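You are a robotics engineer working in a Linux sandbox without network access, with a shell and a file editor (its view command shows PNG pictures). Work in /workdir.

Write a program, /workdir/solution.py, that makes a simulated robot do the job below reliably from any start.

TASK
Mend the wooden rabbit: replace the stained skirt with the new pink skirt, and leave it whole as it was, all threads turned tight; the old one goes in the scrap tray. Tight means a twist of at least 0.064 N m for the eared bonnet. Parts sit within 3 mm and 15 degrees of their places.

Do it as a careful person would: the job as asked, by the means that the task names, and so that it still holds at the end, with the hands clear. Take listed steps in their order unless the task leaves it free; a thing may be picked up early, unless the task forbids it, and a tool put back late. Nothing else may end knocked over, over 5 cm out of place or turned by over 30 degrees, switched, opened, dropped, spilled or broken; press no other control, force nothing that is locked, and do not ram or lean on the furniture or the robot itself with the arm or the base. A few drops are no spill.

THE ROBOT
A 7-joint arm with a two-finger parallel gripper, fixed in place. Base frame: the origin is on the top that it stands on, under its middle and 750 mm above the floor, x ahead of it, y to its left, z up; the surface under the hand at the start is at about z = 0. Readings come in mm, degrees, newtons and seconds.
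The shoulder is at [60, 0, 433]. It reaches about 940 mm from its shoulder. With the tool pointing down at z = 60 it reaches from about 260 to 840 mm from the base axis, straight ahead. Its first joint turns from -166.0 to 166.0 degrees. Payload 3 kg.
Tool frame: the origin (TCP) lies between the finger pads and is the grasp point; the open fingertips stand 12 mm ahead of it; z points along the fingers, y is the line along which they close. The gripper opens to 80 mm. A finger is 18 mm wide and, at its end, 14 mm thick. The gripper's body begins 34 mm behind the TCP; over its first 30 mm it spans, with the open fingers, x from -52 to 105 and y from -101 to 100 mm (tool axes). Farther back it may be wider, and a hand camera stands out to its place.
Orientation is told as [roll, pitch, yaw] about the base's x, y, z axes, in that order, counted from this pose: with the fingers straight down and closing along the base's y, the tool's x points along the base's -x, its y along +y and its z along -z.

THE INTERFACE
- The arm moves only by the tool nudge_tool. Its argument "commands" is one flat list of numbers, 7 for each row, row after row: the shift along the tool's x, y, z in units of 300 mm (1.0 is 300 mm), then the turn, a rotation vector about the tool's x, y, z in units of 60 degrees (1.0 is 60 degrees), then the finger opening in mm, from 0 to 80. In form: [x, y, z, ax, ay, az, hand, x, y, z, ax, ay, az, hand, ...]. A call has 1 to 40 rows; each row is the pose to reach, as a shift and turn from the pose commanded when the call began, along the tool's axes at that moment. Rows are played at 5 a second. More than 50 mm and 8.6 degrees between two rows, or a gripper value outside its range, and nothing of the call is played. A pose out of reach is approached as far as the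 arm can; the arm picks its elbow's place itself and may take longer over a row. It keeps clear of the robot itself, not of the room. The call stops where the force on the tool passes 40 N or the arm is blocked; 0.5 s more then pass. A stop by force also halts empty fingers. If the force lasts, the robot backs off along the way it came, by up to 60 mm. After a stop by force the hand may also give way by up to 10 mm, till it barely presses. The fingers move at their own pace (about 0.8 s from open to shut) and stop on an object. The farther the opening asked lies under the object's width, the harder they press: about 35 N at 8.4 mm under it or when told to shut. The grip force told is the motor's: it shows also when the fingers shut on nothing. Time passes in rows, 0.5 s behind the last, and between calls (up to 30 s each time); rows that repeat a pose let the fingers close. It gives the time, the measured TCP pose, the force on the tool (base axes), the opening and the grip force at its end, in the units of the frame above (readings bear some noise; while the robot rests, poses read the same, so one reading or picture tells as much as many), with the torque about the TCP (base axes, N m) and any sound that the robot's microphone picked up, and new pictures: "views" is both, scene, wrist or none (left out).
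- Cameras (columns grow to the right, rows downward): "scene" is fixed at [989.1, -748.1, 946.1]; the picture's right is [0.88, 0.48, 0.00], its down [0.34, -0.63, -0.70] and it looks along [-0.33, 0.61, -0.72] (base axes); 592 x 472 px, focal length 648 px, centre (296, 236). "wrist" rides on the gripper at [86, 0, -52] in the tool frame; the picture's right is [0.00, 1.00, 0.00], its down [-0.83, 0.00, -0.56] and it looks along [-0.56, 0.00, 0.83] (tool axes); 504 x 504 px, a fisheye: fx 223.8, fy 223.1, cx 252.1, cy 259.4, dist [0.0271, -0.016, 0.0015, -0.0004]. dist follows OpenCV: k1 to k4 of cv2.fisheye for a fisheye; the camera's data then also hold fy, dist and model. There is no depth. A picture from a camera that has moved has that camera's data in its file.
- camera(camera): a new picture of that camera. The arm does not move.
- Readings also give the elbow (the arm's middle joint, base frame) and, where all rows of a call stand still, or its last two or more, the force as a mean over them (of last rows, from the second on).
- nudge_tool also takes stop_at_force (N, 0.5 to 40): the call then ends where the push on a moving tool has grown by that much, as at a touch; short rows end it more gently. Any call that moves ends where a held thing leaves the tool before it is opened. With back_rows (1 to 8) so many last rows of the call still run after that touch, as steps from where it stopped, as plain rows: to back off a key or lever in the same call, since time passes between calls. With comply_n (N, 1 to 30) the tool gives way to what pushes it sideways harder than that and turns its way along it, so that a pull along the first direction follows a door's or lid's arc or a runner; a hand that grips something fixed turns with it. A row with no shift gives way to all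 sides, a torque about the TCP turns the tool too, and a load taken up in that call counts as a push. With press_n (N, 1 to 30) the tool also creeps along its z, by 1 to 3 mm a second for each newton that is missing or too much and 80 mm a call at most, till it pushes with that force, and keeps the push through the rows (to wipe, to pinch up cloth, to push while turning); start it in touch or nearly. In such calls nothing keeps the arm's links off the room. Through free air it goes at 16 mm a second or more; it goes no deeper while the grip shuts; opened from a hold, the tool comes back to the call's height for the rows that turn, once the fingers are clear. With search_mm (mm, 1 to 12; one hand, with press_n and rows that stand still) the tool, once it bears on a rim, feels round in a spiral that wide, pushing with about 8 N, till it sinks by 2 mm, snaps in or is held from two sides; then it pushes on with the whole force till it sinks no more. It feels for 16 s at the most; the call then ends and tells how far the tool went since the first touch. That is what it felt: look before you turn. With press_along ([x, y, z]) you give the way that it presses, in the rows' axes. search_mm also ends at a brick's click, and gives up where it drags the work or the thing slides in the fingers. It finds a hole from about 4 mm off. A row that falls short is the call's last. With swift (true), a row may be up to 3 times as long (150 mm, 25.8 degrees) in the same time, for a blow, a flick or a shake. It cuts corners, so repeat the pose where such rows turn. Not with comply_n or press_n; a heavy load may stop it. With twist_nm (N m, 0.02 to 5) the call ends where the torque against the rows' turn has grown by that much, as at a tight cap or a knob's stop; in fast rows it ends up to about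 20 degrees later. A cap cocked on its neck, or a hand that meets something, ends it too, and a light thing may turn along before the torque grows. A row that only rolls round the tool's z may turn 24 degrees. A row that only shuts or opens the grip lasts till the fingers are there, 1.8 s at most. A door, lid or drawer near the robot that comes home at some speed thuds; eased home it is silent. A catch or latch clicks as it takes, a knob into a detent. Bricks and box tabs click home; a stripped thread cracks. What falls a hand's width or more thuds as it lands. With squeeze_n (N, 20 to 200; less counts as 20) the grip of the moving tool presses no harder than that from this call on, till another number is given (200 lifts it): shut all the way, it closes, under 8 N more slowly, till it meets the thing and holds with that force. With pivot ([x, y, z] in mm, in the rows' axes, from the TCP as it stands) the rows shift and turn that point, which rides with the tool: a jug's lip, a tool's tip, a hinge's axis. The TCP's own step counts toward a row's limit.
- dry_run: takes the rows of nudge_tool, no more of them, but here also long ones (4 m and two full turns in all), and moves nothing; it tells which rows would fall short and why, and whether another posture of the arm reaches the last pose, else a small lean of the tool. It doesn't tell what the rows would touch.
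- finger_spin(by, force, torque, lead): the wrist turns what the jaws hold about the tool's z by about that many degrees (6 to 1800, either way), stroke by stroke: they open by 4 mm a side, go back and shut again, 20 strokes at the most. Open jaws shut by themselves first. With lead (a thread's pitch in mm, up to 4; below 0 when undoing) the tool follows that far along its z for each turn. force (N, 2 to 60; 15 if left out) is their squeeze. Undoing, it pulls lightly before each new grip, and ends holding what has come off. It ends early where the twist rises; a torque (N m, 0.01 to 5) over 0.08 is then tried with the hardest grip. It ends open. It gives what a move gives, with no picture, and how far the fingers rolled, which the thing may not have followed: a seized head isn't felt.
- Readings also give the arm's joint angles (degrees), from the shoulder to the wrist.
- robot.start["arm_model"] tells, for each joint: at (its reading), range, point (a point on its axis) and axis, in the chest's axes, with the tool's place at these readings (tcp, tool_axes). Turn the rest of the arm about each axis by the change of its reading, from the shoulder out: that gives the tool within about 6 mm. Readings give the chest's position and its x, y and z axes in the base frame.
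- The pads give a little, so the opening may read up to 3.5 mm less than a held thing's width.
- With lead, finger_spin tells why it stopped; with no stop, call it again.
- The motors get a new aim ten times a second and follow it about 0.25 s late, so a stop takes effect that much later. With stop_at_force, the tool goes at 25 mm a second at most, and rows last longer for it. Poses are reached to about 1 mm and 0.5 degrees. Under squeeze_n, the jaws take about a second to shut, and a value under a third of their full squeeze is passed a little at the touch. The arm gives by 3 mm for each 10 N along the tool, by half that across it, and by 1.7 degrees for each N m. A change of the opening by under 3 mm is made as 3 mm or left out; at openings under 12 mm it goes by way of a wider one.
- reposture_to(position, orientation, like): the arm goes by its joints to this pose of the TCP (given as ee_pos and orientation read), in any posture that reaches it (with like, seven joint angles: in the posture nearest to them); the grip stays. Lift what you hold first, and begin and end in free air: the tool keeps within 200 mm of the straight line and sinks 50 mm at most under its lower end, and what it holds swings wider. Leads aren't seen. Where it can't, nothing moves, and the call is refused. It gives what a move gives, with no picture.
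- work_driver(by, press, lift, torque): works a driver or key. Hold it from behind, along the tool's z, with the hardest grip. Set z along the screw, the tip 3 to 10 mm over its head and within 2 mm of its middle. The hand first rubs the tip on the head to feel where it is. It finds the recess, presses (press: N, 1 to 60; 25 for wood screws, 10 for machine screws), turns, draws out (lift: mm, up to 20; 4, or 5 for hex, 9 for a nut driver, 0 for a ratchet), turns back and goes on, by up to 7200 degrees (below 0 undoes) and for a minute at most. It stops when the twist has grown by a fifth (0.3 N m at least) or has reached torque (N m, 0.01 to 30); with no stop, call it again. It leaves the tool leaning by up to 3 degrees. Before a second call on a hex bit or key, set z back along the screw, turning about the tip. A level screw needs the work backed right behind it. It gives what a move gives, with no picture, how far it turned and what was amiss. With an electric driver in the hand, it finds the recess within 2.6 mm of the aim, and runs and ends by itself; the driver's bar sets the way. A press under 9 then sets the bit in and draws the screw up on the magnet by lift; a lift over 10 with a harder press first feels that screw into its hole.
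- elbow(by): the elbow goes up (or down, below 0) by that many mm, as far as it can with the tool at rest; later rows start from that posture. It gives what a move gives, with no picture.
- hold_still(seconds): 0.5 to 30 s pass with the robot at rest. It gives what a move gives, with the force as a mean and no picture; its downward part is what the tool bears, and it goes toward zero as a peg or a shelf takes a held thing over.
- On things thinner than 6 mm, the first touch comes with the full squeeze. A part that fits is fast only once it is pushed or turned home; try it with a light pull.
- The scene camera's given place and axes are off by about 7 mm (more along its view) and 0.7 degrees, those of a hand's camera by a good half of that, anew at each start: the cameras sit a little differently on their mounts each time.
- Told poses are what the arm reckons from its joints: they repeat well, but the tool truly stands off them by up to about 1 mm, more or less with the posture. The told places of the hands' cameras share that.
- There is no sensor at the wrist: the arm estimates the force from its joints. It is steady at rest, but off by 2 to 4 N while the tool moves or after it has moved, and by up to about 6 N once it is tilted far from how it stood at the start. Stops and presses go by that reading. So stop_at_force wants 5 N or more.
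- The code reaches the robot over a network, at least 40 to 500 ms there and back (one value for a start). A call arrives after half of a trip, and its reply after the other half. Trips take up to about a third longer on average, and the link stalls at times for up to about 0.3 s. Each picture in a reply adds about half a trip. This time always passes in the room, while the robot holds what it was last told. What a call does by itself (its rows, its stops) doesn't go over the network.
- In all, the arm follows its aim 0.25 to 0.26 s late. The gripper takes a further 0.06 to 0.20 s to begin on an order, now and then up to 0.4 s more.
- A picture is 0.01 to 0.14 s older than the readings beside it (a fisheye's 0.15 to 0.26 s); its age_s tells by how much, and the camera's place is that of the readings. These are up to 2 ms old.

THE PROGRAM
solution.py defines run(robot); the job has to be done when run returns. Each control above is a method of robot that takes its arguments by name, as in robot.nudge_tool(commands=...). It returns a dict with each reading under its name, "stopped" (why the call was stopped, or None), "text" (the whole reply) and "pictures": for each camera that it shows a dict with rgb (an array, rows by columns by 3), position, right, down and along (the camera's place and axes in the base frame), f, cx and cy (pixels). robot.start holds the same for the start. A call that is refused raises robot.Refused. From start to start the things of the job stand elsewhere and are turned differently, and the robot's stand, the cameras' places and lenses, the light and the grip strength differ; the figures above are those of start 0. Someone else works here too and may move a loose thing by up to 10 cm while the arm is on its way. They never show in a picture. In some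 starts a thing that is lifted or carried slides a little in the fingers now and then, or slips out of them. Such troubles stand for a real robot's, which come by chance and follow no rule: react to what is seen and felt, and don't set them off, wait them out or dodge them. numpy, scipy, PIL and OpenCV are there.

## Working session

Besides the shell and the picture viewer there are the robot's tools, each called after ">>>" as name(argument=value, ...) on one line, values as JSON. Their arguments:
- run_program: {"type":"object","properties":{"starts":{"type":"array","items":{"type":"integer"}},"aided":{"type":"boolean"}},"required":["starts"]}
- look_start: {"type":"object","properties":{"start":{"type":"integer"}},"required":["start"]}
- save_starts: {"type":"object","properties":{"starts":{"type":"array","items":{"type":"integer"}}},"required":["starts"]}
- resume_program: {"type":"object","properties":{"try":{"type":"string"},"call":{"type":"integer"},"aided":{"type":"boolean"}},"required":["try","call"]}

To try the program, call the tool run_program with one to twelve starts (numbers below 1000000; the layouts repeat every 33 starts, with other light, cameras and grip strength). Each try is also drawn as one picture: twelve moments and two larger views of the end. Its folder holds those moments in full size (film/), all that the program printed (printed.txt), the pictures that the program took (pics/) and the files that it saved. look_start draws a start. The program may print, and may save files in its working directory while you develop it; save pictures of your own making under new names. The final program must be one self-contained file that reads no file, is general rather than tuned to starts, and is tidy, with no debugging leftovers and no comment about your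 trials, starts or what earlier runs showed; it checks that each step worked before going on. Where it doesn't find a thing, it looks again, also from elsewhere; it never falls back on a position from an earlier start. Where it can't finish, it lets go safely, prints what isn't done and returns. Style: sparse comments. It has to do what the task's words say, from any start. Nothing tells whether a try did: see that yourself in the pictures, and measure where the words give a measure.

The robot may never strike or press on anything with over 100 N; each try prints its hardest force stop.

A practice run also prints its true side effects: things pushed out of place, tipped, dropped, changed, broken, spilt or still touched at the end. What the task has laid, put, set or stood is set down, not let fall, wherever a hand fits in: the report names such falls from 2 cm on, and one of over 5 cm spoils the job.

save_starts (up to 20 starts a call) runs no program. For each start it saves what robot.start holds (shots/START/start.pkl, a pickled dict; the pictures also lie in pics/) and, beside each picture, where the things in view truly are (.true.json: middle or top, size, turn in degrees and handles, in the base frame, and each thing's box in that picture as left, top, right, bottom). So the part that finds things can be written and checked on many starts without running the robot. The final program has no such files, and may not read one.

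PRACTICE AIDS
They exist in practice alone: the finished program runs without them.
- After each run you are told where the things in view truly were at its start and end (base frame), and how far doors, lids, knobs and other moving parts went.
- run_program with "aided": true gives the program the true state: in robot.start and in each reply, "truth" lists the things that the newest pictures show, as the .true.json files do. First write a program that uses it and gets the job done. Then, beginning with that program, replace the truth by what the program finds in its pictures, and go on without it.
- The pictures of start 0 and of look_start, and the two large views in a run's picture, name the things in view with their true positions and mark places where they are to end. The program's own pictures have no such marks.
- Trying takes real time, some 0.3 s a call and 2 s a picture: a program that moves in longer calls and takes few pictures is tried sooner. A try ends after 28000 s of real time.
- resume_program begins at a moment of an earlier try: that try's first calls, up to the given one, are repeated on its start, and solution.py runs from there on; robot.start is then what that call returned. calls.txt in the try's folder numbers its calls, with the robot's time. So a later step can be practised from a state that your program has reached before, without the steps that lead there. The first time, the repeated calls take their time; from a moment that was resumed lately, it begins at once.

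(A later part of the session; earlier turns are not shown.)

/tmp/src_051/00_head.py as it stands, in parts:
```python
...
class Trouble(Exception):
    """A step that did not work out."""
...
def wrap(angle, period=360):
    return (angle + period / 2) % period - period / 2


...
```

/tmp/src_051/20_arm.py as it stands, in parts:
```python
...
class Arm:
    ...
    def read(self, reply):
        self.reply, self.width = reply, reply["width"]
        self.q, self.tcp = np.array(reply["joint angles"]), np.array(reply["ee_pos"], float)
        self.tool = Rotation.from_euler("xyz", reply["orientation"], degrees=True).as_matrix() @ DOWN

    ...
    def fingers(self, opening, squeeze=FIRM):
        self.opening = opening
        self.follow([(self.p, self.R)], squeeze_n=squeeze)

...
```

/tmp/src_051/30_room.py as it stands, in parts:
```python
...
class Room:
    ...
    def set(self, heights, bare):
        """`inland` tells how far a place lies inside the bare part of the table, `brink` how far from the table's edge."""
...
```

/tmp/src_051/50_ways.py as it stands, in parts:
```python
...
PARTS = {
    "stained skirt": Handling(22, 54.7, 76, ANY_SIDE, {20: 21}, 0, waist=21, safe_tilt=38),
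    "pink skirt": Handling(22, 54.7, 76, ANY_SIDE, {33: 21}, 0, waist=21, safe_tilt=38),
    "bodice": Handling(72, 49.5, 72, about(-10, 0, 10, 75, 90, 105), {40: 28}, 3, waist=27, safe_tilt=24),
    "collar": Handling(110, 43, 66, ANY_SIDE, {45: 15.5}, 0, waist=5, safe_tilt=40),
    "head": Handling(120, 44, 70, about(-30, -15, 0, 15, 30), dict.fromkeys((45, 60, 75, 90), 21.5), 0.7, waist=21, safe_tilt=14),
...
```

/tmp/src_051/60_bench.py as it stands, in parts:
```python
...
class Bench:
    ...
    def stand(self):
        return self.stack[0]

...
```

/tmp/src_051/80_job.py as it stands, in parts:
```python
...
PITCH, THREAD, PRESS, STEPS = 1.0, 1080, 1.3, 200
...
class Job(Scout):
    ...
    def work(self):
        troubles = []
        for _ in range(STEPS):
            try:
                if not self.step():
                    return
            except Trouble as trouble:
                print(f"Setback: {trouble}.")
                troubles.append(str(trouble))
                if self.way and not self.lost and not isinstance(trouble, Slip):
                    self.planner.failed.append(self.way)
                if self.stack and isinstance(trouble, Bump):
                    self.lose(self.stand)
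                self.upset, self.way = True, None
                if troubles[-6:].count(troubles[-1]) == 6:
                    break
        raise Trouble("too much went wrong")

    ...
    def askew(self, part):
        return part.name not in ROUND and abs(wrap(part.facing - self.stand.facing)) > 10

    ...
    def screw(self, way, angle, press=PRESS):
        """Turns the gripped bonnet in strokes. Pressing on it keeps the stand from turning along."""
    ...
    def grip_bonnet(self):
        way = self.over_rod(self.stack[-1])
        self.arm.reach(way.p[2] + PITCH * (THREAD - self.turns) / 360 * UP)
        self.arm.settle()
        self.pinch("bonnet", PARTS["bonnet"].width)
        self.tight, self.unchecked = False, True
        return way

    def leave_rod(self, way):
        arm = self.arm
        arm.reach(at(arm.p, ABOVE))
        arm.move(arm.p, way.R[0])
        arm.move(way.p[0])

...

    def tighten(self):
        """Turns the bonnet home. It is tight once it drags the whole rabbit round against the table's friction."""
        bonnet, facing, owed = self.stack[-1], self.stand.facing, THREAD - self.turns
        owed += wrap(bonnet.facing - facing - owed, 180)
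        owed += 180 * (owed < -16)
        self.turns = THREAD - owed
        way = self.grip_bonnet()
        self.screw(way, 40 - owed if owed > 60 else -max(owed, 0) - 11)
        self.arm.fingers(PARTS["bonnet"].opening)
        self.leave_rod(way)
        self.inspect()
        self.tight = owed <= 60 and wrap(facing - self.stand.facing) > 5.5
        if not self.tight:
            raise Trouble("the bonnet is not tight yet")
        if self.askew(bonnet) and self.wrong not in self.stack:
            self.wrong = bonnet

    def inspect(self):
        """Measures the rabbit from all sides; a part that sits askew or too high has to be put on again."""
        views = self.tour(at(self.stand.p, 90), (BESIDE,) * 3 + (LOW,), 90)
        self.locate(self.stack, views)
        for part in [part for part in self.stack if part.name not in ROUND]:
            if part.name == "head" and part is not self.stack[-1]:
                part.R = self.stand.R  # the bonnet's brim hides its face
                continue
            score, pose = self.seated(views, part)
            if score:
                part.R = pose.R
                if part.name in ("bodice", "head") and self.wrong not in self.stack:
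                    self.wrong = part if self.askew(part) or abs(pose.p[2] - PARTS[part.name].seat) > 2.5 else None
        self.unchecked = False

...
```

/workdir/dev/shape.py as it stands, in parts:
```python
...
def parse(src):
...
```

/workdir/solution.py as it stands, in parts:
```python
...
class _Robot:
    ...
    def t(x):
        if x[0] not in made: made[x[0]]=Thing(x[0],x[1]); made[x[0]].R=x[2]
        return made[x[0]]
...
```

```bash
cd /workdir; awk '($1>=1018 && $1<=1042) || ($1>=1080 && $1<=1097) || ($1>=1140 && $1<=1167)|| ($1>=1610 && $1<=1633)|| ($1>=1870 && $1<=1897)' runs/051_start140/log.txt | grep -v "repos\|picture\|went" | cut -c1-150 | awk '{$1=$1}1'; grep -i -E "crack|click|sound|hear" runs/051_start140/log.txt runs/051_start140/calls.txt | head
```

```text
1021 #567 nudge 1 [278.5, -56.4, 216.7] F [1.4, -0.8, 1.5] Tz 0.05 w 50.0 [ 66 12 -91 158 -149 -25 -78]
1022 locate 1.64 0s stand at [332 -32 0] err [ 0.2 -0.6 0. ] f -105 df 0 tilt 0/0
1023 #570 nudge 1 [277.0, -56.3, 216.5] F [1.8, -1.8, 0.9] Tz -0.02 w 50.0 [ 69 12 -94 159 -150 -24 -77]
1026 #571 nudge 13 f7 [331.8, -31.4, 216.9] F [2.2, 0.2, 1.2] Tz -0.03 w 50.0 [ 59 19 -76 151 -140 -30 -77]
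1027 locate 1.41 0s stand at [332 -32 0] err [ 0.1 -0.8 0. ] f -105 df -0 tilt 0/0
1028 #574 nudge 1 [331.8, -31.4, 216.8] F [2.2, 0.3, 1.3] Tz 0.03 w 50.0 [ 59 19 -77 151 -140 -30 -76]
1030 #575 nudge 4 f7 [331.7, -32.1, 199.4] F [0.3, -2.2, 2.8] Tz -0.03 w 50.0 [ 52 20 -70 152 -136 -27 -81]
1031 #576 nudge 1 [332.5, -32.0, 200.7] F [-1.1, 0.0, 1.4] Tz -0.02 w 50.0 [ 51 20 -69 152 -136 -28 -82]
1032 #577 nudge 1 [332.3, -31.7, 200.7] F [-1.6, 2.1, 1.3] Tz -0.02 w 5.9 [ 51 20 -69 152 -136 -28 -82]
1036 #578 nudge 19 [332.9, -32.5, 200.6] F [4.3, 2.2, 1.4] Tz -0.03 w 5.9 [ 55 24 -75 153 -128 -30 -40]
1037 #579 nudge 1 [332.8, -32.1, 200.5] F [1.5, 1.8, 0.7] Tz -0.02 w 49.6 [ 55 24 -75 153 -128 -31 -39]
1039 #580 nudge 4 f7 [332.1, -31.4, 217.4] F [0.7, -0.3, -0.8] Tz -0.03 w 49.6 [ 61 23 -80 152 -134 -33 -34]
1041 #581 nudge 8 [332.4, -31.9, 217.7] F [0.9, -0.5, 0.1] Tz 0.0 w 49.6 [ 52 15 -67 150 -149 -28 -67]
1042 #582 nudge 2 [277.5, -56.7, 218.0] F [0.9, 2.7, -0.2] Tz 0.01 w 49.6 [ 67 10 -91 158 -155 -24 -71]
1042 INSPECT cpu 101
1080 #604 nudge 1 [280.0, -6.9, 217.1] F [2.2, -0.1, 0.3] Tz 0.0 w 49.6 [ 83 14 -96 160 -146 -25 -18]
1081 locate 1.63 0s stand at [333 -33 0] err [-1. -0.3 0. ] f -108 df 1 tilt 0/0
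1082 #607 nudge 1 [279.3, -6.9, 216.9] F [3.1, 1.7, 2.0] Tz 0.03 w 49.6 [ 84 14 -96 160 -146 -25 -18]
1086 #608 nudge 13 f7 [332.5, -33.1, 216.9] F [0.7, 0.1, 2.4] Tz -0.11 w 49.6 [ 58 20 -76 151 -140 -30 -27]
1087 locate 1.45 0s stand at [333 -33 0] err [-0.7 -0.1 0. ] f -108 df 1 tilt 0/0
1088 #611 nudge 1 [333.2, -32.8, 216.9] F [0.9, 0.3, 1.3] Tz -0.07 w 49.6 [ 58 20 -76 151 -140 -30 -27]
1089 #612 nudge 4 f7 [332.8, -33.0, 199.4] F [-0.2, 0.4, -0.1] Tz -0.02 w 49.6 [ 51 21 -69 152 -135 -28 -32]
1090 #613 nudge 1 [334.0, -33.3, 200.5] F [-0.1, 1.2, -0.1] Tz -0.09 w 49.6 [ 51 21 -69 151 -135 -28 -32]
1091 #614 nudge 1 [333.8, -33.1, 200.1] F [0.4, 1.8, 1.7] Tz -0.1 w 5.9 [ 51 21 -69 151 -135 -28 -32]
1093 #615 nudge 6 [333.8, -33.2, 200.0] F [-0.6, -0.1, 2.2] Tz 0.23 w 6.3 [ 52 22 -71 152 -132 -29 -25]
1094 #616 nudge 1 [333.8, -33.2, 200.0] F [-0.3, 0.4, 2.2] Tz -0.03 w 50.3 [ 53 22 -72 152 -132 -29 -24]
1095 #617 nudge 4 f7 [333.9, -33.4, 217.5] F [0.8, 0.6, -0.4] Tz -0.03 w 50.3 [ 59 22 -78 151 -136 -32 -20]
1096 #618 nudge 2 [333.5, -33.3, 217.2] F [2.1, 1.3, -0.4] Tz -0.14 w 50.3 [ 58 20 -76 151 -140 -30 -27]
1097 #619 nudge 2 [279.5, -6.6, 216.8] F [2.6, -0.2, 0.8] Tz -0.11 w 50.3 [ 84 14 -96 160 -147 -25 -17]
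1097 INSPECT cpu 109
1142 #646 nudge 12 f7 [333.4, -32.9, 216.8] F [0.0, 0.4, -0.1] Tz -0.03 w 50.3 [ 56 19 -73 150 -142 -30 -14]
1143 locate 1.41 0s stand at [333 -33 0] err [-0. -0.1 0. ] f -109 df 2 tilt 0/0
1144 #649 nudge 1 [333.3, -32.8, 216.7] F [0.4, 0.6, -0.1] Tz -0.03 w 50.3 [ 56 19 -74 150 -142 -30 -14]
1146 #650 nudge 4 f7 [333.5, -32.6, 200.5] F [-0.4, -1.0, 3.3] Tz -0.03 w 50.3 [ 50 20 -68 151 -138 -28 -18]
1146 #651 nudge 1 [333.5, -33.5, 200.3] F [-0.7, -1.3, 2.5] Tz -0.06 w 50.3 [ 49 19 -67 151 -138 -27 -20]
1148 #652 nudge 1 [333.4, -33.3, 200.3] F [1.3, 0.3, 2.7] Tz -0.01 w 5.9 [ 49 19 -67 151 -138 -27 -20]
1152 #653 nudge 15 [332.4, -32.6, 199.0] F [1.6, -1.6, 0.4] Tz -0.09 w 5.9 [ 54 23 -74 153 -129 -30 71]
1154 #654 nudge 1 [333.3, -32.2, 199.9] F [0.6, 1.4, 0.6] Tz -0.05 w 50.3 [ 55 24 -74 153 -129 -30 72]
1157 #655 nudge 11 [333.3, -32.6, 200.1] F [3.1, -0.2, 0.7] Tz 0.05 w 50.3 [ 29 13 -42 148 -159 -24 -76]
1158 #656 nudge 1 [333.0, -32.3, 200.0] F [1.9, 1.4, 0.4] Tz -0.05 w 5.9 [ 29 13 -42 148 -159 -24 -76]
1160 #657 nudge 9 [332.8, -32.7, 200.0] F [2.2, -1.3, 1.7] Tz 0.18 w 6.3 [ 33 13 -48 149 -155 -24 -60]
1162 #658 nudge 1 [333.0, -32.8, 200.0] F [0.8, -0.3, 2.7] Tz 0.03 w 50.0 [ 34 14 -48 148 -155 -24 -60]
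1163 #659 nudge 4 f7 [332.9, -33.0, 216.8] F [2.0, -0.5, 0.0] Tz -0.09 w 50.0 [ 42 12 -55 148 -158 -27 -56]
1166 #660 nudge 9 [332.7, -33.0, 216.6] F [3.0, -1.2, 1.1] Tz 0.06 w 50.0 [ 55 17 -71 150 -145 -29 -11]
1167 #661 nudge 2 [284.1, 2.8, 216.0] F [2.8, -0.1, 2.0] Tz 0.07 w 50.0 [ 84 13 -93 159 -148 -25 -3]
1167 INSPECT cpu 117
1615 #927 nudge 1 [275.7, -67.7, 216.8] F [1.8, -0.2, 1.5] Tz -0.06 w 50.0 [-99 13 92 159 148 -25 -9]
1616 locate 1.61 0s stand at [328 -37 0] err [-0.3 -0.9 0. ] f -224 df -1 tilt 0/0
1618 #930 nudge 1 [276.7, -68.0, 216.8] F [2.1, -1.1, 0.3] Tz 0.06 w 50.0 [-98 13 91 158 148 -25 -8]
1620 #931 nudge 12 f7 [327.8, -37.8, 217.0] F [-1.3, -0.6, 0.7] Tz -0.03 w 50.0 [-73 18 75 151 144 -29 4]
1622 locate 1.47 0s stand at [327 -37 0] err [-0.5 -0.8 0. ] f -224 df -0 tilt 0/0
1623 #934 nudge 1 [327.9, -37.9, 217.0] F [-0.9, -0.6, 0.3] Tz -0.09 w 50.0 [-73 18 75 151 143 -29 4]
1624 #935 nudge 4 f7 [328.3, -37.7, 199.9] F [1.7, 0.2, 0.7] Tz 0.0 w 50.0 [-65 19 68 152 139 -27 9]
1625 #936 nudge 1 [327.0, -37.1, 200.0] F [1.1, 0.3, 0.4] Tz -0.01 w 50.0 [-64 19 68 152 138 -27 10]
1626 #937 nudge 1 [327.1, -37.0, 200.0] F [0.9, 0.8, 0.5] Tz -0.06 w 5.9 [-64 19 68 152 138 -27 10]
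1628 #938 nudge 6 [327.5, -36.7, 199.8] F [1.0, 1.0, 3.4] Tz 0.04 w 5.9 [-62 18 65 151 142 -26 18]
1629 #939 nudge 1 [327.3, -36.7, 200.0] F [0.6, 0.7, 1.6] Tz -0.02 w 49.6 [-62 18 65 151 142 -26 18]
1631 #940 nudge 4 f7 [326.9, -36.6, 216.8] F [2.4, 1.6, -2.0] Tz 0.01 w 49.6 [-70 16 71 151 147 -28 12]
1632 #941 nudge 2 [327.1, -36.8, 217.0] F [2.3, 1.9, -0.2] Tz 0.02 w 49.6 [-72 17 74 151 144 -29 4]
1633 #942 nudge 2 [274.5, -66.9, 217.4] F [2.1, 0.1, -0.3] Tz -0.02 w 49.6 [-100 13 93 159 148 -25 -8]
1633 INSPECT cpu 180
1875 #1067 nudge 1 [341.4, 20.5, 217.0] F [2.1, 1.1, 0.6] Tz -0.02 w 49.6 [ 58 15 -62 148 -151 -28 72]
1876 locate 1.60 0s stand at [330 -39 0] err [-0.4 -0.6 0. ] f -233 df -1 tilt 0/0
1877 #1070 nudge 1 [340.8, 20.4, 217.1] F [1.8, 1.4, 1.6] Tz -0.02 w 49.6 [ 58 15 -62 148 -151 -28 73]
1881 #1071 nudge 13 f7 [329.0, -39.0, 217.2] F [1.4, 1.0, 1.1] Tz 0.03 w 49.6 [ 48 13 -64 149 -153 -27 62]
1882 locate 1.53 0s stand at [329 -38 0] err [-0.6 -0.3 0. ] f -233 df -1 tilt 0/0
1883 #1074 nudge 1 [329.0, -38.8, 217.1] F [1.3, 0.7, 0.8] Tz 0.06 w 49.6 [ 48 13 -64 149 -153 -27 62]
1884 #1075 nudge 4 f7 [328.5, -38.8, 199.5] F [-0.1, 0.4, 1.4] Tz 0.17 w 49.6 [ 41 16 -58 150 -147 -25 55]
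1885 #1076 nudge 1 [329.5, -37.5, 200.9] F [0.1, 0.5, 0.7] Tz 0.05 w 49.6 [ 41 16 -58 150 -148 -25 55]
1886 #1077 nudge 1 [329.9, -37.7, 200.6] F [0.6, 0.6, 0.9] Tz 0.01 w 5.9 [ 41 16 -58 150 -148 -25 55]
1891 #1078 nudge 20 [330.1, -38.1, 200.5] F [3.0, -1.1, 2.1] Tz 0.19 w 6.3 [ 53 22 -73 153 -132 -29 91]
1892 #1079 nudge 1 [330.1, -38.0, 200.5] F [1.4, 0.0, 1.6] Tz 0.07 w 49.6 [ 53 22 -73 153 -132 -29 91]
1894 #1080 nudge 4 f7 [329.7, -37.6, 217.5] F [1.0, 0.4, 0.1] Tz -0.04 w 49.6 [ 60 22 -80 152 -135 -31 96]
1896 #1081 nudge 8 [329.7, -38.0, 217.0] F [0.6, 0.4, 1.5] Tz 0.02 w 49.6 [ 50 14 -67 150 -150 -28 58]
1897 #1082 nudge 2 [341.5, 21.6, 217.7] F [2.2, -0.8, -0.1] Tz -0.06 w 49.6 [ 61 16 -65 148 -149 -29 70]
1897 INSPECT cpu 196
```

```bash
cd /workdir; awk '($1>=885 && $1<=935) || ($1>=1755 && $1<=1790)' runs/051_start140/log.txt | grep -v "repos\|picture\|went" | cut -c1-150 | awk '{$1=$1}1'; echo; for r in runs/04[278]_* runs/051_*; do grep -E "seated .* (stand|bonnet) at" $r/log.txt | tail -2 | sed -E 's/.* f (-?[0-9]+) df.*/\1/' | tr '\n' ' ' | awk '{d=($2-$1+540)%360-180; printf "%d ", d}'; done; echo; grep -h -E "seated [1-9].* bonnet at" runs/04[278]_*/log.txt runs/051_*/log.txt | sed -E 's/.* df (-?[0-9]+) .*/\1/' | sort -n | uniq -c
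```

```text
889 #501 nudge 16 [408.8, 65.0, 221.5] F [1.2, 0.6, 0.2] Tz -0.03 w 5.9 [ 80 16 -83 154 -112 -18 -51]
895 #503 nudge 18 [278.0, 67.5, 220.3] F [4.6, 0.7, -0.4] Tz 0.01 w 5.9 [ 96 7 -95 160 -146 -25 -33]
899 #505 nudge 13 [273.4, -17.2, 217.4] F [1.2, 0.7, -1.6] Tz -0.02 w 5.9 [ 86 12 -102 161 -148 -24 -31]
901 check_grip 1.67 0s bonnet at [272 -17 179] err [-0.2 -0.5 1.3] f -104 df -0 tilt 1/0
901 locate 1.57 0s stand at [331 -31 0] err [ 0.1 -0.2 0. ] f -104 df -0 tilt 0/0
902 #509 nudge 1 [273.0, -15.5, 217.0] F [1.6, -1.1, -1.0] Tz -0.02 w 5.9 [ 89 12 -105 162 -148 -23 -31]
905 #510 nudge 12 f7 [330.9, -30.7, 216.2] F [2.0, -1.4, 2.3] Tz -0.06 w 5.9 [ 59 17 -77 152 -140 -28 -38]
906 check_grip 1.70 0s bonnet at [331 -31 178] err [ 0.4 -0.8 1.8] f -104 df 0 tilt 0/1
906 locate 1.46 0s stand at [331 -31 0] err [ 0.2 -0.3 0. ] f -104 df -1 tilt 0/0
907 #513 nudge 1 [331.1, -30.5, 216.1] F [1.3, -1.5, 1.9] Tz 0.01 w 5.9 [ 59 18 -76 152 -140 -29 -38]
907 THREAD held bonnet cpu 93
908 #514 nudge 1 [331.1, -30.6, 216.1] F [1.3, -1.5, 2.0] Tz 0.0 w 5.9 [ 59 18 -76 152 -140 -29 -38]
909 #515 nudge 1 [332.6, -31.5, 217.7] F [1.8, 0.1, 0.6] Tz 0.05 w 5.9 [ 59 18 -76 152 -140 -29 -38]
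910 #516 nudge 1 [331.7, -31.4, 213.6] F [2.3, 0.1, 1.3] Tz 0.09 w 5.9 [ 57 18 -75 152 -139 -29 -39]
912 #517 nudge 11 f5 [332.4, -31.0, 203.1] F [1.3, 0.3, -0.4] Tz 0.0 w 5.9 [ 53 19 -71 152 -136 -27 -42] stopped in row 9: FSTOP
913 #518 nudge 14 f5 [332.7, -30.9, 203.1] F [2.2, 0.0, 0.7] Tz -0.08 w 5.9 [ 52 19 -71 152 -136 -27 -42] stopped in row 2: FSTOP
916 #519 nudge 15 [331.9, -31.5, 202.6] F [0.4, -0.5, 0.4] Tz -0.01 w 5.9 [ 58 25 -76 153 -130 -31 52]
918 #520 nudge 1 [331.8, -31.5, 202.5] F [0.7, -1.1, 0.1] Tz -0.01 w 50.0 [ 58 25 -76 153 -130 -31 52]
920 #521 nudge 11 [332.5, -31.5, 203.1] F [2.5, 0.4, 1.4] Tz 0.0 w 50.0 [ 26 12 -40 148 -159 -24 -97]
922 #522 nudge 1 [331.8, -31.4, 203.0] F [0.4, 1.1, 1.8] Tz -0.05 w 5.9 [ 27 12 -40 148 -159 -24 -97]
928 #523 nudge 25 [332.4, -30.9, 202.2] F [1.6, 3.3, -0.9] Tz -0.02 w 5.9 [ 58 25 -76 153 -130 -31 52]
929 #524 nudge 1 [332.4, -30.9, 202.1] F [1.8, 1.1, -1.6] Tz -0.02 w 50.0 [ 58 25 -76 153 -130 -31 52]
932 #525 nudge 11 [332.2, -31.2, 202.4] F [1.2, 0.6, 0.4] Tz 0.02 w 50.0 [ 27 12 -41 148 -158 -24 -98]
933 #526 nudge 1 [332.1, -31.2, 202.4] F [0.6, 0.7, 0.4] Tz 0.04 w 5.9 [ 27 12 -41 148 -158 -24 -98]
1755 check_grip 1.56 0s bonnet at [272 -58 163] err [-0.1 -0.6 3.2] f -249 df -0 tilt 3/3
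1758 #1006 nudge 6 [281.4, -74.6, 232.1] F [-0.6, 0.0, 1.0] Tz -0.02 w 5.5 [-112 18 104 159 144 -28 -14]
1760 check_grip 1.52 0s bonnet at [280 -75 177] err [-0.5 -0.4 0.8] f -232 df -0 tilt 1/0
1760 locate 1.50 0s stand at [328 -38 0] err [-0.8 -1. 0. ] f -231 df -1 tilt 0/0
1761 #1010 nudge 1 [281.5, -75.5, 232.9] F [1.4, -0.2, -1.0] Tz -0.01 w 5.5 [-115 18 104 159 146 -28 -19]
1764 #1011 nudge 12 f7 [327.5, -38.3, 233.0] F [-1.0, 0.5, -0.2] Tz -0.01 w 5.5 [-89 17 88 152 148 -28 -12]
1765 check_grip 1.58 0s bonnet at [328 -38 178] err [-0.1 -0.9 0.9] f -231 df 0 tilt 0/1
1765 locate 1.46 0s stand at [328 -38 0] err [-0.9 -0.9 0. ] f -231 df -0 tilt 0/0
1766 #1014 nudge 1 [327.3, -37.3, 232.6] F [-1.0, 1.1, -0.9] Tz 0.04 w 5.5 [-88 16 88 152 148 -28 -11]
1766 THREAD held bonnet cpu 188
1767 #1015 nudge 1 [327.3, -37.3, 232.7] F [-1.0, 1.2, -1.0] Tz 0.03 w 5.5 [-88 16 88 152 148 -28 -11]
1767 #1016 nudge 1 [328.5, -38.3, 232.8] F [-0.3, 1.8, -0.7] Tz -0.01 w 5.5 [-88 17 88 152 148 -28 -11]
1768 #1017 nudge 1 [328.3, -38.5, 230.5] F [0.5, 0.8, -1.0] Tz 0.08 w 5.5 [-87 17 87 152 148 -28 -11]
1770 #1018 nudge 11 f5 [328.0, -38.1, 219.6] F [1.0, 1.5, 1.8] Tz 0.07 w 5.5 [-81 17 81 152 145 -26 -8] stopped in row 9: FSTOP
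1772 #1019 nudge 14 f5 [328.0, -38.0, 219.6] F [1.1, 1.7, 1.6] Tz 0.07 w 5.5 [-81 17 81 152 145 -26 -8] stopped in row 2: FSTOP
1776 #1020 nudge 19 [328.0, -38.1, 219.6] F [2.7, 3.1, 0.2] Tz 0.05 w 5.5 [-43 8 44 149 159 -26 110]
1777 #1021 nudge 1 [327.9, -38.8, 219.2] F [0.9, 0.2, 2.0] Tz 0.07 w 50.3 [-43 9 43 149 159 -27 111]
1780 #1022 nudge 11 [328.2, -38.5, 219.3] F [1.7, -0.1, 1.0] Tz -0.08 w 50.3 [-82 26 84 152 135 -33 -48]
1781 #1023 nudge 1 [328.4, -38.4, 219.1] F [3.6, -0.3, 0.8] Tz -0.07 w 5.5 [-82 26 84 152 135 -33 -48]
1787 #1024 nudge 25 [328.1, -37.9, 218.9] F [4.0, 2.8, 1.8] Tz -0.1 w 5.5 [-41 8 41 149 160 -26 110]
1788 #1025 nudge 1 [328.0, -38.4, 218.8] F [2.3, 0.9, 1.1] Tz 0.01 w 50.3 [-41 8 41 149 160 -26 110]

0 18 1 -1 -1 2 -1 37 -2 1 0 -2 0 0 -1 0 -1 -1 0 0 0 0 0 0 -2 -2 -2 -2 0 1 -1 0 -1 -1 -2 -3 0 0 0 0 
      7 -2
     26 -1
     25 -0
     14 0
     12 1
```

```bash
cd /workdir; python - <<'EOF'
p='src/80_job.py'; s=open(p).read()
a=s.index("    def tighten(self):"); b=s.index("    def inspect(self):")
new='''    def tighten(self):
        """Turns the bonnet home. It is tight once it drags the whole rabbit round against the table's friction."""
        bonnet, facing, owed = self.stack[-1], self.stand.facing, THREAD - self.turns
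        owed += wrap(bonnet.facing - facing - owed)
        self.turns = THREAD - owed
        way = self.grip_bonnet()
        self.screw(way, 40 - owed if owed > 60 else -max(owed, 0) - 11)
        self.arm.fingers(PARTS["bonnet"].opening)
        self.leave_rod(way)
        self.inspect()
        left = wrap(bonnet.facing - self.stand.facing)
        self.tight = owed <= 60 and wrap(facing - self.stand.facing) > 5.5 and (left < 3.5 or owed - left < 3)
        if self.askew(bonnet) and (self.tight or left < 0) and self.wrong not in self.stack:
            self.wrong = bonnet
        if not self.tight:
            raise Trouble("the bonnet is not tight yet")

'''
open(p,'w').write(s[:a]+new+s[b:])
EOF
grep -n "wrap(.*, *[0-9]*)" src/*.py | head; grep -n "def wrap" -A3 src/00_head.py; for r in 132 133 128 131; do N=2500 dev/seq.sh 051_start$r; done; cd dev; for r in 132 133; do python tr.py 051_start$r 2>&1 | grep -E "rabbit|==" | tr '\n' ' '; echo; done
```

```text
src/50_ways.py:57:        skew = min(part.skew_cost * (wrap(side, 180) / 20) ** 2, 3)
28:def wrap(angle, period=360):
29-    return (angle + period / 2) % period - period / 2
30-
31-
== 051_start132
 0 SURVEY; 58 TAKE_OFF bonnet; 165 PARK bonnet; 218 INSPECT; 236 TAKE_OFF head; 265 PARK head; 318 TAKE_OFF collar; 343 PARK collar; 374 TAKE_OFF bodice; 400 PARK bodice; 434 TAKE_OFF old; 467 SCRAP old; 506 FETCH pink; 530 PUT_ON pink; 584 FETCH bodice; 608 PUT_ON bodice; 652 FETCH collar; 674 PUT_ON collar; 711 FETCH head; 732 PUT_ON head; 798 INSPECT; 820 FETCH bonnet; 847 PUT_ON bonnet; 959 INSPECT; 980 TIGHTEN; 1016 INSPECT; 1036 END;

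== 051_start133
 0 SURVEY; 68 TAKE_OFF bonnet; 177 PARK bonnet; 221 INSPECT; 239 TAKE_OFF head; 274 PARK head; 332 TAKE_OFF collar; 362 PARK collar; 406 TAKE_OFF bodice; 440 PARK bodice; 496 TAKE_OFF old; 535 SCRAP old; 580 FETCH pink; 610 PUT_ON pink; 662 FETCH bodice; 690 PUT_ON bodice; 760 FETCH collar; 791 PUT_ON collar; 843 FETCH head; 870 PUT_ON head; 945 INSPECT; 970 FETCH bonnet; 1000 PUT_ON bonnet; 1119 INSPECT; 1146 TIGHTEN; 1182 INSPECT; 1206 END;

== 051_start128
 0 SURVEY; 62 TAKE_OFF bonnet; 165 PARK bonnet; 217 INSPECT; 235 TAKE_OFF head; 267 PARK head; 319 !! park Slip('the part slipped in the finge; 327 FIND head; 361 TAKE_OFF collar; 390 PARK collar; 423 TAKE_OFF bodice; 454 PARK bodice; 509 TAKE_OFF old; 546 SCRAP old; 577 FETCH pink; 606 PUT_ON pink; 654 FETCH bodice; 680 PUT_ON bodice; 747 FETCH collar; 775 PUT_ON collar; 816 FETCH head; 848 PARK head; 904 FIND head; 946 FETCH head; 980 PARK head; 1038 FIND head; 1082 FETCH head; 1110 PUT_ON head; 1185 INSPECT; 1206 FETCH bonnet; 1236 PUT_ON bonnet; 1359 INSPECT; 1380 TIGHTEN; 1417 INSPECT; 1440 END;

== 051_start131
 0 SURVEY; 70 TAKE_OFF bonnet; 182 PARK bonnet; 238 INSPECT; 259 TAKE_OFF head; 295 PARK head; 344 TAKE_OFF collar; 372 !! take_off Slip('the part slipped in the f; 378 FIND collar; 392 TAKE_OFF collar; 424 PARK collar; 459 TAKE_OFF bodice; 491 PARK bodice; 548 TAKE_OFF old; 587 SCRAP old; 623 FETCH pink; 657 PUT_ON pink; 727 FETCH bodice; 753 PUT_ON bodice; 824 FETCH collar; 852 PUT_ON collar; 894 FETCH head; 911 !! fetch the head is not where it was'); 921 FIND head; 964 FETCH head; 993 PUT_ON head; 1036 INSPECT; 1059 FETCH bonnet; 1092 PUT_ON bonnet; 1219 INSPECT; 1244 TIGHTEN; 1286 INSPECT; 1313 END;

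== 051_start132 0 1 rabbit s (-51, (641.0, -31.0), 0.0) 71 511 rabbit s (-59, (644.0, -27.0), 0.0) 77 548 rabbit s (-70, (645.0, -28.0), 0.0) 
== 051_start133 0 1 rabbit s (-1, (719.0, -58.0), 0.0) 13 76 rabbit s (0, (719.0, -59.0), 0.0) 71 508 rabbit s (-9, (715.0, -54.0), 0.0) 77 541 rabbit s (-19, (717.0, -54.0), 0.0) 
```

```bash
cd /workdir; cat src/00_head.py src/10_kin.py; sed -n '76,$p' src/12_shapes.py; cat src/15_view.py
```

```text
"""Mend the wooden rabbit: take it apart, swap the stained skirt for the pink one, rebuild it."""
import copy
from contextlib import suppress
from dataclasses import dataclass, replace
from itertools import product

import cv2
import numpy as np
from scipy import ndimage
from scipy.spatial.transform import Rotation

UP = np.array([0.0, 0.0, 1.0])
DOWN = np.diag([-1.0, 1.0, -1.0])
CAMERA, FINGERTIP = np.array([86.0, 0, -52]), np.array([-9.0, 0, 12])
CAMERA_AXES = np.array([[0, 1, 0], [-0.828, 0, -0.561], [-0.561, 0, 0.828]])
# The robot's own stand: a slab (middle, half sizes) on a round foot, and a mast (place, radius).
SLAB, FOOT, MAST = (np.array([-30, 45, 85]), np.array([171, 176, 16])), 125, (np.array([-170, 172]), 45)


class Trouble(Exception):
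    """A step that did not work out."""


def unit(v):
    return v / np.maximum(np.linalg.norm(v, axis=-1, keepdims=True), 1e-9)


def wrap(angle, period=360):
    return (angle + period / 2) % period - period / 2


def ray(heading):
    h = np.radians(heading)
    return np.stack([np.cos(h), np.sin(h), 0 * h], -1)


def bearing(v):
    return np.degrees(np.arctan2(v[1], v[0]))


def at(p, z):
    return np.array([p[0], p[1], z], float)


def turn(rotvec):
    return Rotation.from_rotvec(rotvec, degrees=True).as_matrix()


def rotvec(R):
    return Rotation.from_matrix(R).as_rotvec(degrees=True)


def under_slab(points, margin):
    return (np.abs(points - SLAB[0]) < SLAB[1] + margin)[..., :2].all(-1)


def slab_depth(origin, rays):
    """How many of their own lengths the rays go till they meet the slab."""
    faces = (SLAB[0] + np.outer((-1, 1), SLAB[1]) - origin) / (rays[..., None, :] + 1e-9)
    enter, leave = faces.min(-2).max(-1), faces.max(-2).min(-1)
    return np.where((enter > 0) & (enter < leave), enter, np.inf)


def aim(heading, dip):
    """Tool axes for fingers that point along a heading, dip degrees below level, camera on top."""
    u, d = ray(heading), np.radians(dip)
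    z = u * np.cos(d) - UP * np.sin(d)
    x = u * np.sin(d) + UP * np.cos(d)
    return np.stack([x, np.cross(z, x), z], -1)


# ---------------------------------------------------------------- the arm's shape and reach

# Spheres (joints before it, x, y, z, radius) with the arm straight up, from the shoulder.
LINK_SPHERES = np.array([
    (0, -30, 0, -270, 122), (0, 0, 0, -170, 70), (1, 0, -30, -80, 65), (1, 0, -65, 0, 65),
    (2, 0, 65, 0, 65), (2, 0, 25, 90, 65), (2, 0, 0, 170, 62), (3, 20, 15, 240, 62),
    (3, 82, 55, 316, 58), (4, 82, -55, 316, 58), (4, 20, -15, 390, 60), (5, 0, 0, 470, 60),
    (5, 0, 40, 530, 50), (5, 0, 75, 590, 38), (5, 0, 80, 640, 42), (5, 0, 80, 700, 52),
    (6, 0, 0, 700, 54), (6, -45, 0, 700, 52), (6, -88, 0, 660, 50), (6, -88, 0, 715, 50),
    (7, -88, 0, 775, 47)], float)
PALM_SPHERES = np.array(
    [(x, y, z, r) for y in np.linspace(-82, 82, 7) for x, z, r in ((0, -54, 24), (-5, -88, 27))]
    + [(-41, 0, -57, 17), (-41, 0, -76, 17), (93, 0, -63, 21), (60, 0, -82, 12),
       (-14, -66, -116, 24), (14, -66, -116, 24)], float)
WRIST_SPHERES = np.array([(0, 0, -140, 47), (0, 0, -200, 50), (0, 0, -255, 50)], float)


def hand_spheres(opening):
    half = opening / 2
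    fingers = [(0, s * (half + y), z, r) for s in (-1, 1) for y, z, r in ((7, 3, 11), (9, -11, 12), (15, -25, 13))]
    return np.vstack([PALM_SPHERES, fingers])


class Kinematics:
    """Works on many postures at once; angles in degrees."""

    def __init__(self, start):
        model = start["arm_model"]
        axes, origin = np.array(start["chest axes"]).T, np.array(start["chest position"])
        self.limits = np.array(model["range"])
        self.points = np.array(model["point"]) @ axes.T + origin
        self.axes = unit(np.array(model["axis"]) @ axes.T)
        self.tcp, self.tool = axes @ model["tcp"] + origin, axes @ np.array(model["tool_axes"]).T
        tcp, tool, points, axes = self.forward(-np.array([model["at"]]))
        self.tcp, self.tool, self.points, self.axes = tcp[0], tool[0], points[0], axes[0]
        self.shoulder = self.points[1]

    def frames(self, q):
        R, t = [np.tile(np.eye(3), (len(q), 1, 1))], [np.zeros((len(q), 3))]
        for axis, point, angle in zip(self.axes, self.points, np.radians(q).T):
            K = np.cross(np.eye(3), axis)
            Q = np.eye(3) + np.sin(angle)[:, None, None] * K + (1 - np.cos(angle))[:, None, None] * (K @ K)
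            R.append(R[-1] @ Q)
            t.append(t[-1] + (R[-2] - R[-1]) @ point)
        return np.stack(R, 1), np.stack(t, 1)

    def forward(self, q):
        R, t = self.frames(q)
        points = np.einsum("njab,jb->nja", R[:, :7], self.points) + t[:, :7]
        axes = np.einsum("njab,jb->nja", R[:, :7], self.axes)
        return R[:, 7] @ self.tcp + t[:, 7], R[:, 7] @ self.tool, points, axes

    def margin(self, q):
        return np.minimum(q - self.limits[:, 0], self.limits[:, 1] - q).min(-1)

    def inverse(self, p, R, q, steps=12, settle=0):
        """Postures near q that reach the poses; the first `settle` steps also seek the middle of the ranges."""
        q = np.array(q, float)
        low, high = self.limits.T
        for i in range(settle + steps + 1):
            tcp, tool, points, axes = self.forward(q)
            miss = np.hstack([(p - tcp) / 300, np.radians(rotvec(R @ tool.transpose(0, 2, 1)))])
            if i == settle + steps:
                return q, np.linalg.norm(miss, axis=1) < 0.004
            J = np.concatenate([np.cross(axes, tcp[:, None] - points) / 300, axes], 2)
            Jt = J.transpose(0, 2, 1)
            away = 1.2 * (np.exp((low - q) / 4) - np.exp((q - high) / 4)) * (i < settle + steps - 3)
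            if i < settle:
                away = 0.6 * (np.exp((low - q) / 18) - np.exp((q - high) / 18))
                away[:, 2] -= q[:, 2] / 900
            rest = miss[..., None] - Jt @ away[..., None]
            step = (J @ np.linalg.solve(Jt @ J + 5e-4 * np.eye(6), rest))[..., 0] + away
            step *= np.minimum(1, 0.4 / np.maximum(np.abs(step).max(1, keepdims=True), 1e-9))
            q += np.degrees(step)
            if i < settle / 2:
                q[:, 6] = wrap(q[:, 6] - self.limits[6].mean()) + self.limits[6].mean()
                q[:, :6] = np.clip(q[:, :6], low[:6], high[:6])
            else:
                q = np.clip(q, low, high)

    def seeds(self, p):
        """A few first guesses for each place: elbow above, swung to either side, and wrist flipped."""
        shapes = np.array([(0, 30, 0, 120, 0, 45, 0), (-25, 50, 15, 110, 90, 70, 25), (25, 50, -15, 110, -90, 70, -25),
                           (-60, 50, 50, 150, 60, 100, -60), (60, 50, -50, 150, -60, 100, -30),
                           (-45, 15, 55, 150, 150, -20, -45), (45, 15, -55, 150, -150, -20, -45)], float)
        q = np.tile(shapes, (len(p), 1, 1))
        q[..., 0] += bearing((p - self.shoulder).T)[:, None]
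        return np.clip(q, *self.limits.T)

    def spheres(self, q, opening):
        R, t = self.frames(q)
        link = LINK_SPHERES[:, 0].astype(int)
        hand = hand_spheres(opening)
        links = np.einsum("nsab,sb->nsa", R[:, link], LINK_SPHERES[:, 1:4] + self.shoulder) + t[:, link]
        hands = (hand[:, :3] @ self.tool.T + self.tcp) @ R[:, 7].transpose(0, 2, 1) + t[:, 7, None]
        return np.concatenate([links, hands], 1), np.r_[LINK_SPHERES[:, 4], hand[:, 3]]

    @staticmethod
    def self_gap(centres, radii):
        gaps = np.linalg.norm(centres[:, :7, None] - centres[:, None, 13:], axis=-1)
        return (gaps - radii[:7, None] - radii[13:]).min((1, 2))
class Thing:
    def __init__(self, name, p, facing=0):
        self.name, self.shape = name, SHAPES[name]
        self.radius, self.height = SIZES[name]
        self.colours = list(dict.fromkeys(solid[0] for solid in self.shape))[:1 + ("skirt" in name)]
        self.reach = np.hypot(self.radius, self.height / 2) + 1
        self.p, self.R = np.array(p, float), turn(facing * UP)

    @property
    def middle(self):
        return self.p + self.R[:, 2] * self.height / 2

    @property
    def facing(self):
        return bearing(self.R[:, 0])

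    @property
    def tilt(self):
        return float(np.degrees(np.arccos(np.clip(self.R[2, 2], -1, 1))))

    def cage(self):
        ring = ray(np.arange(0, 360, 30)) * self.radius
        return np.vstack([ring, ring + self.height * UP]) @ self.R.T + self.p

    def footprint(self, points):
        """How far beside the thing the points lie."""
        x, y, _ = np.moveaxis((points - self.middle) @ turn(self.facing * UP), -1, 0)
        return np.maximum(np.abs(x) - 60, np.abs(y) - 50) if self.name == "tray" else np.hypot(x, y) - self.radius

    def distance(self, points):
        x, y, z = np.moveaxis((points - self.p) @ self.R, -1, 0)
        if self.name == "tray":
            return np.hypot(np.abs(np.maximum(np.abs(x) - 58.5, np.abs(y) - 48.5)), np.maximum(z - 20.5, 0)) - 1.5
        bulk = [(52, 10), (42, 22), (3, 171)] if self.name == "stand" else [(self.radius, self.height)]
        return np.min([np.hypot(np.maximum(np.hypot(x, y) - radius, 0), np.maximum(np.maximum(z - height, -z), 0))
                       for radius, height in bulk], 0)

    def shift(self, by, spin=np.eye(3), pivot=0):
        self.p, self.R = spin @ (self.p - pivot) + pivot + by, spin @ self.R
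        return self

    def copy(self):
        return copy.copy(self)

    def resting(self, place, R):
        """A copy with the axes R, its middle over the place and its lowest point at the place's height."""
        thing = self.copy()
        thing.p, thing.R = place - at(R[:, 2] * self.height / 2, (SURFACES[self.name] @ R[2]).min()), R
        return thing


# ---------------------------------------------------------------- pictures

def colour_cast(picture):
    """The tint of the bright, nearly grey pixels."""
    pixels = cv2.resize(picture["rgb"], None, fx=0.25, fy=0.25, interpolation=cv2.INTER_AREA).reshape(-1, 3)
    pixels = pixels[(pixels.max(1) < 245) & (pixels.min(1) > 20)].astype(float)
    tints, tint = np.log(pixels / pixels[:, 1:2]), np.zeros(3)
    for width in (0.2, 0.15, 0.1, 0.07, 0.05):
        weights = np.exp(-((tints - tint) ** 2).sum(1) / width ** 2 / 2) * pixels[:, 1] ** 3
        tint = weights @ tints / weights.sum()
    return np.exp(tint)


class View:
    """A picture with its camera. A mount corrects the camera's place and turn, in its own axes."""

    def __init__(self, picture, cast, mount=np.zeros(6), opening=80):
        self.picture, self.opening, self.dist = picture, opening, picture.get("dist")
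        self.centre = np.array([picture["cx"], picture["cy"]])
        self.focal = np.array([picture["f"], picture.get("fy", picture["f"])])
        self.rgb = (picture["rgb"] / cast).astype(np.float32)
        red, green, blue = np.moveaxis(cv2.GaussianBlur(self.rgb, (0, 0), 0.7) + 8, -1, 0)
        self.tone = np.log(np.dstack([red / green, blue / green, (red + green + blue) / 3]))
        wood = np.linalg.norm(self.tone[..., :2] - TONES[TABLE][:2], axis=-1) < 0.08
        light = np.median(self.tone[wood, 2]) if wood.sum() > 2000 else np.log(115)
        self.tone[..., 2] -= light
        self.contrast = self.rgb @ np.float32([[0.8, 0.5, 0.25], [-0.8, 0.5, 0.25], [0, -1, 0.25]]) * float(115 / np.exp(light))
        self.likenesses = {}
        self.remount(mount)

    def remount(self, mount):
        axes = Rotation.from_matrix([self.picture[key] for key in ("right", "down", "along")]).as_matrix()
        self.origin, self.axes = self.picture["position"] + mount[:3] @ axes, turn(mount[3:]) @ axes
        self.open = np.ones(self.rgb.shape[:2], np.float32)
        if self.dist is not None:
            pixels = np.dstack(np.indices(self.open.shape)[::-1])
            x, y, z = np.moveaxis(self.rays(pixels) @ axes.T @ CAMERA_AXES, -1, 0)
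            lens = CAMERA + mount[:3] @ CAMERA_AXES
            depth = (8 - lens[0]) / np.minimum(x, -1e-3)
            ahead, aside = lens[2] + z * depth, np.abs(lens[1] + y * depth) - self.opening / 2
            finger = (ahead < 16) & (aside > -7) & (aside < 20 - np.minimum(ahead, 0))
            self.open *= ~finger & (ahead > -27) & (np.linalg.norm(pixels - self.centre, axis=-1) < 243)

    def stretch(self, angle):
        return np.polyval([*self.dist[::-1], 1], angle ** 2)

    def project(self, points, mount=None):
        d = (points - self.origin) @ self.axes.T
        if mount is not None:
            d = (d - mount[:3]) @ turn(mount[3:]).T
        if self.dist is None:
            return d[..., :2] / np.maximum(d[..., 2:], 1e-3) * self.focal + self.centre
        side = np.hypot(d[..., :1], d[..., 1:2]) + 1e-9
        angle = np.minimum(np.arctan2(side, d[..., 2:]), 1.5)
        return d[..., :2] * (angle * self.stretch(angle) / side) * self.focal + self.centre

    def rays(self, pixels):
        xy = (pixels - self.centre) / self.focal
        if self.dist is None:
            return unit(np.concatenate([xy, np.ones_like(xy[..., :1])], -1)) @ self.axes
        bent = angle = np.linalg.norm(xy, axis=-1, keepdims=True)
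        for _ in range(3):
            angle = bent / self.stretch(angle)
        return np.concatenate([unit(xy) * np.sin(angle), np.cos(angle)], -1) @ self.axes

    def likeness(self, colour):
        if colour not in self.likenesses:
            spread = 0.045 + 0.13 * np.abs(TONES[colour][:2]), 0.8 if colour in (TABLE, SLATE) else 0.35
            off = (self.tone - np.float32(TONES[colour])) / np.hstack(spread).astype(np.float32)
            self.likenesses[colour] = np.exp(-(off ** 2).sum(-1) / 2)
        return self.likenesses[colour]

    def sample(self, image, points):
        """The image's values at the points, and whether the points are in sight."""
        pixels = self.project(points)
        seen = lookup(self.open, pixels)
        return lookup(image, pixels), seen > 0.99


def lookup(image, pixels, method=cv2.INTER_LINEAR):
    return cv2.remap(image, pixels.astype(np.float32), None, method)
```

```bash
cd /workdir; cat src/30_room.py; grep -n "#" src/17_fit.py src/40_plan.py src/50_ways.py src/60_bench.py | cut -c1-190; dev/mk.sh final; wc solution.py; grep -n -i -E "truth|aided|open\(|pickle|debug|trial[s]? (run|showed)|start [0-9]|TODO|print\(" solution.py | cut -c1-160; python - <<'EOF'
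import ast,re
s=open('/workdir/solution.py').read(); t=ast.parse(s)
names=set()
for n in ast.walk(t):
    if isinstance(n,(ast.FunctionDef,ast.ClassDef)): names.add(n.name)
for n in t.body:
    if isinstance(n,ast.Assign):
        for x in ast.walk(n.targets[0]):
            if isinstance(x,ast.Name): names.add(x.id)
    if isinstance(n,(ast.Import,ast.ImportFrom)):
        for a in n.names: names.add(a.asname or a.name)
for n in ast.walk(t):
    if isinstance(n,ast.Attribute) and isinstance(n.ctx,ast.Store): names.add(n.attr)
print('used once:',[n for n in names if len(re.findall(r'\b'+n+r'\b',s))<2])
print('max line',max(map(len,s.splitlines())))
EOF
```

```text
# ---------------------------------------------------------------- what stands about

CELL, LAYER, CLUTTER, CEILING = 5, 4, 285, 480


def plain_ground(view):
    """Masks of the bare table, and of the table and the floor: large even areas, wooden or dark."""
    light = view.tone[..., 2]
    grain = cv2.GaussianBlur((light - cv2.GaussianBlur(light, (0, 0), 2)) ** 2, (0, 0), 1.2)
    wood = np.linalg.norm(cv2.blur(view.tone[..., :2], (3, 3)) - TONES[TABLE][:2], axis=-1) < 0.14
    masks = []
    for kind, least in ((wood, 300), (~wood & (light < -0.3), 4000)):
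        areas, _ = ndimage.label(ndimage.binary_opening(kind & (grain < 0.03 ** 2) & (view.open > 0), iterations=2))
        large = (areas > 0) & (np.bincount(areas.ravel())[areas] > least)
        masks.append(ndimage.binary_dilation(large, iterations=2))
    return np.float32(masks[0]), np.float32(masks[0] | masks[1])


def stereo_heights(views, grid):
    """For each pixel of each view, the height at which the other views agree with it; huge if at none."""
    size, window = (2 * len(grid),) * 2, (9, 9)
    pixels = np.dstack(np.indices(views[0].open.shape)[::-1])[1::3, 1::3]
    slopes = [rays[..., :2] / np.maximum(-rays[..., 2:], 0.05) for rays in (view.rays(pixels) for view in views)]
    bests, heights = (np.full((len(views), *pixels.shape[:2]), value, np.float32) for value in (0.5, 1000))
    for z in range(0, CLUTTER, 5):
        maps = [cv2.resize(view.project(grid + z * UP), size) for view in views]
        seen = [cv2.blur(lookup(view.open, m), window) > 0.99 for view, m in zip(views, maps)]
        detail = [lookup(view.tone[..., 2], m) for view, m in zip(views, maps)]
        detail = [d - cv2.blur(d, window) for d in detail]
        detail = [d * s / np.sqrt(cv2.blur(d * d, window) + 0.02 ** 2) for d, s in zip(detail, seen)]
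        for view, mine, slope, best, height in zip(views, detail, slopes, bests, heights):
            agree = np.sort([cv2.blur(mine * other, window) for other in detail if other is not mine], 0)[-2:].mean(0)
            places = view.origin[:2] + slope * (view.origin[2] - z) - grid[0, 0, :2]
            score = cv2.blur(lookup(agree, places[..., ::-1] * 2 / CELL + 0.5), (3, 3))
            height[score > best] = z
            best[:] = np.maximum(best, score)
    heights = ndimage.grey_opening(ndimage.median_filter(heights, (1, 3, 3)), (1, 5, 5))
    return [cv2.resize(h, views[0].open.shape, interpolation=cv2.INTER_NEAREST) for h in heights]


class Room:
    """A height map round the rabbit. What has not been seen counts as tall clutter."""

    def __init__(self, centre, lens):
        self.grid, self.lens = square(500, CELL) + at(centre, 0), lens
        self.set(np.full(self.grid.shape[:2], CLUTTER), np.zeros(self.grid.shape[:2], bool))

    def chart(self, views, things):
        """Lowers the map wherever the views see through to something farther; the things are left out."""
        levels = np.arange(10, CLUTTER, 10)
        under = np.min([thing.footprint(self.grid) for thing in things], 0) < 14
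        slab = under_slab(self.grid, 15)
        votes, sights = np.zeros((2, len(levels), *under.shape))
        wood = under.copy()
        for view, surface in zip(views, stereo_heights(views, self.grid)):
            table, ground = plain_ground(view)
            wood |= view.sample(table, self.grid)[0] > 0.5
            for i, z in enumerate(levels):
                pixels = view.project(self.grid + z * UP)
                seen = lookup(view.open, pixels) > 0.99
                sights[i] += seen
                votes[i] += seen * (2 * lookup(ground, pixels) + (lookup(surface, pixels, cv2.INTER_NEAREST) < z))
        heights, standing = np.zeros(under.shape), np.ones_like(under)
        for z, solid, sure in zip(levels, (votes < 1.9) & ~under & ~slab, sights >= 3):
            standing = ndimage.binary_opening(solid & ndimage.binary_dilation(standing), np.ones((2, 2)))
            standing = ndimage.binary_dilation(standing, iterations=4, mask=solid & sure)
            heights[standing] = z + 5
        self.set(heights, wood & (heights == 0) & ~slab)

    def set(self, heights, bare):
        """`inland` tells how far a place lies inside the bare part of the table, `brink` how far from the table's edge."""
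        self.brink = ndimage.distance_transform_edt(bare | (heights > 0)) * CELL
        self.inland = (ndimage.distance_transform_edt(bare) - ndimage.distance_transform_edt(~bare)) * CELL
        heights[[0, -1]] = heights[:, [0, -1]] = CLUTTER
        self.heights, self.spaces = heights, np.full((*heights.shape, CEILING // LAYER), np.inf, np.float32)
        for level in range(15, CLUTTER + 1, 10):
            beside = cv2.distanceTransform(np.uint8(heights <= level - 5), cv2.DIST_L2, 5)[..., None] * CELL
            over = np.maximum(np.arange(LAYER / 2, CEILING, LAYER, dtype=np.float32) - level, 0)
            np.minimum(self.spaces, np.sqrt(beside ** 2 + over ** 2), out=self.spaces)

    def cells(self, points):
        index = np.rint((points[..., :2] - self.grid[0, 0, :2]) / CELL).astype(int)
        return tuple(np.moveaxis(np.clip(index, 0, len(self.grid) - 1), -1, 0))

    def gaps(self, centres, radii, things):
        """How far each sphere stays from everything but the table itself. The map is rough, so a gap to it counts less."""
        layers = np.clip(centres[..., 2], 0, CEILING - 1).astype(int) // LAYER
        gaps = [0.6 * self.spaces[(*self.cells(centres), layers)] + 0.4 * radii,
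                np.linalg.norm(np.maximum(np.abs(centres - SLAB[0]) - SLAB[1], 0), axis=-1),
                np.hypot(np.linalg.norm(centres[..., :2], axis=-1) - FOOT, np.maximum(centres[..., 2] - SLAB[0][2], 0)),
                np.linalg.norm(centres[..., :2] - MAST[0], axis=-1) - MAST[1],
                np.linalg.norm(centres - self.lens, axis=-1) - 70]
        return np.min(gaps + [thing.distance(centres) for thing in things], 0) - radii
src/17_fit.py:3:# ---------------------------------------------------------------- matching shapes to pictures
src/40_plan.py:3:# ---------------------------------------------------------------- choosing postures
src/50_ways.py:3:# ---------------------------------------------------------------- grips and ways
src/50_ways.py:128:        # Steeply held, the camera would meet the rod: the hand swivels flat about the pads on the way down.
src/60_bench.py:3:# ---------------------------------------------------------------- where things are, and where they can go
src/60_bench.py:71:        for way in ways:  # a part that slips should not land by the table's edge
  2033  12566 103349 solution.py
272:    def footprint(self, points):
832:        under = np.min([thing.footprint(self.grid) for thing in things], 0) < 14
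1199:        return at(p, TRAY_FLOOR * (self.named("tray").footprint(p) < 0) + 9 * (self.stand.footprint(p) < 0))
1279:        beside = np.min([thing.footprint(places) for thing in others], 0) - part.radius
1563:                      and all(thing.footprint(p) > 5 for thing in taken)]
1656:        return any(self.named("tray").footprint(part.middle) < -18 for part in self.loose
1666:                print(f"Setback: {trouble}.")
1726:        clear = max([ABOVE] + [thing.p[2] + thing.height + 20 for thing in self.stack if thing.footprint(arm.p) < 50])
2020:                print(f"Setback while clearing the hand: {trouble}.")
2024:        print("Not done: " + ("; ".join(undone) or "the rabbit has not been checked") + ".")
2032:        print(f"Giving up: {trouble}.")
used once: []
max line 137
```

```bash
cd /workdir; python - <<'EOF'
p='src/80_job.py'; s=open(p).read()
old="""            except Trouble as trouble:
                print(f"Setback: {trouble}.")"""
assert old in s
s=s.replace(old,"""            except (Trouble, self.robot.Refused) as trouble:
                print(f"Setback: {trouble}.")""")
old="""            except Trouble as trouble:
                print(f"Setback while"""
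assert old in s
s=s.replace(old,"""            except (Trouble, self.robot.Refused) as trouble:
                print(f"Setback while""")
open(p,'w').write(s)
EOF
dev/mk.sh final; rm -rf /tmp/src_052; cp -r src /tmp/src_052; md5sum solution.py
```

```text
fc0869e91facaa07a91ffc7b5dd7bd6e  solution.py
```

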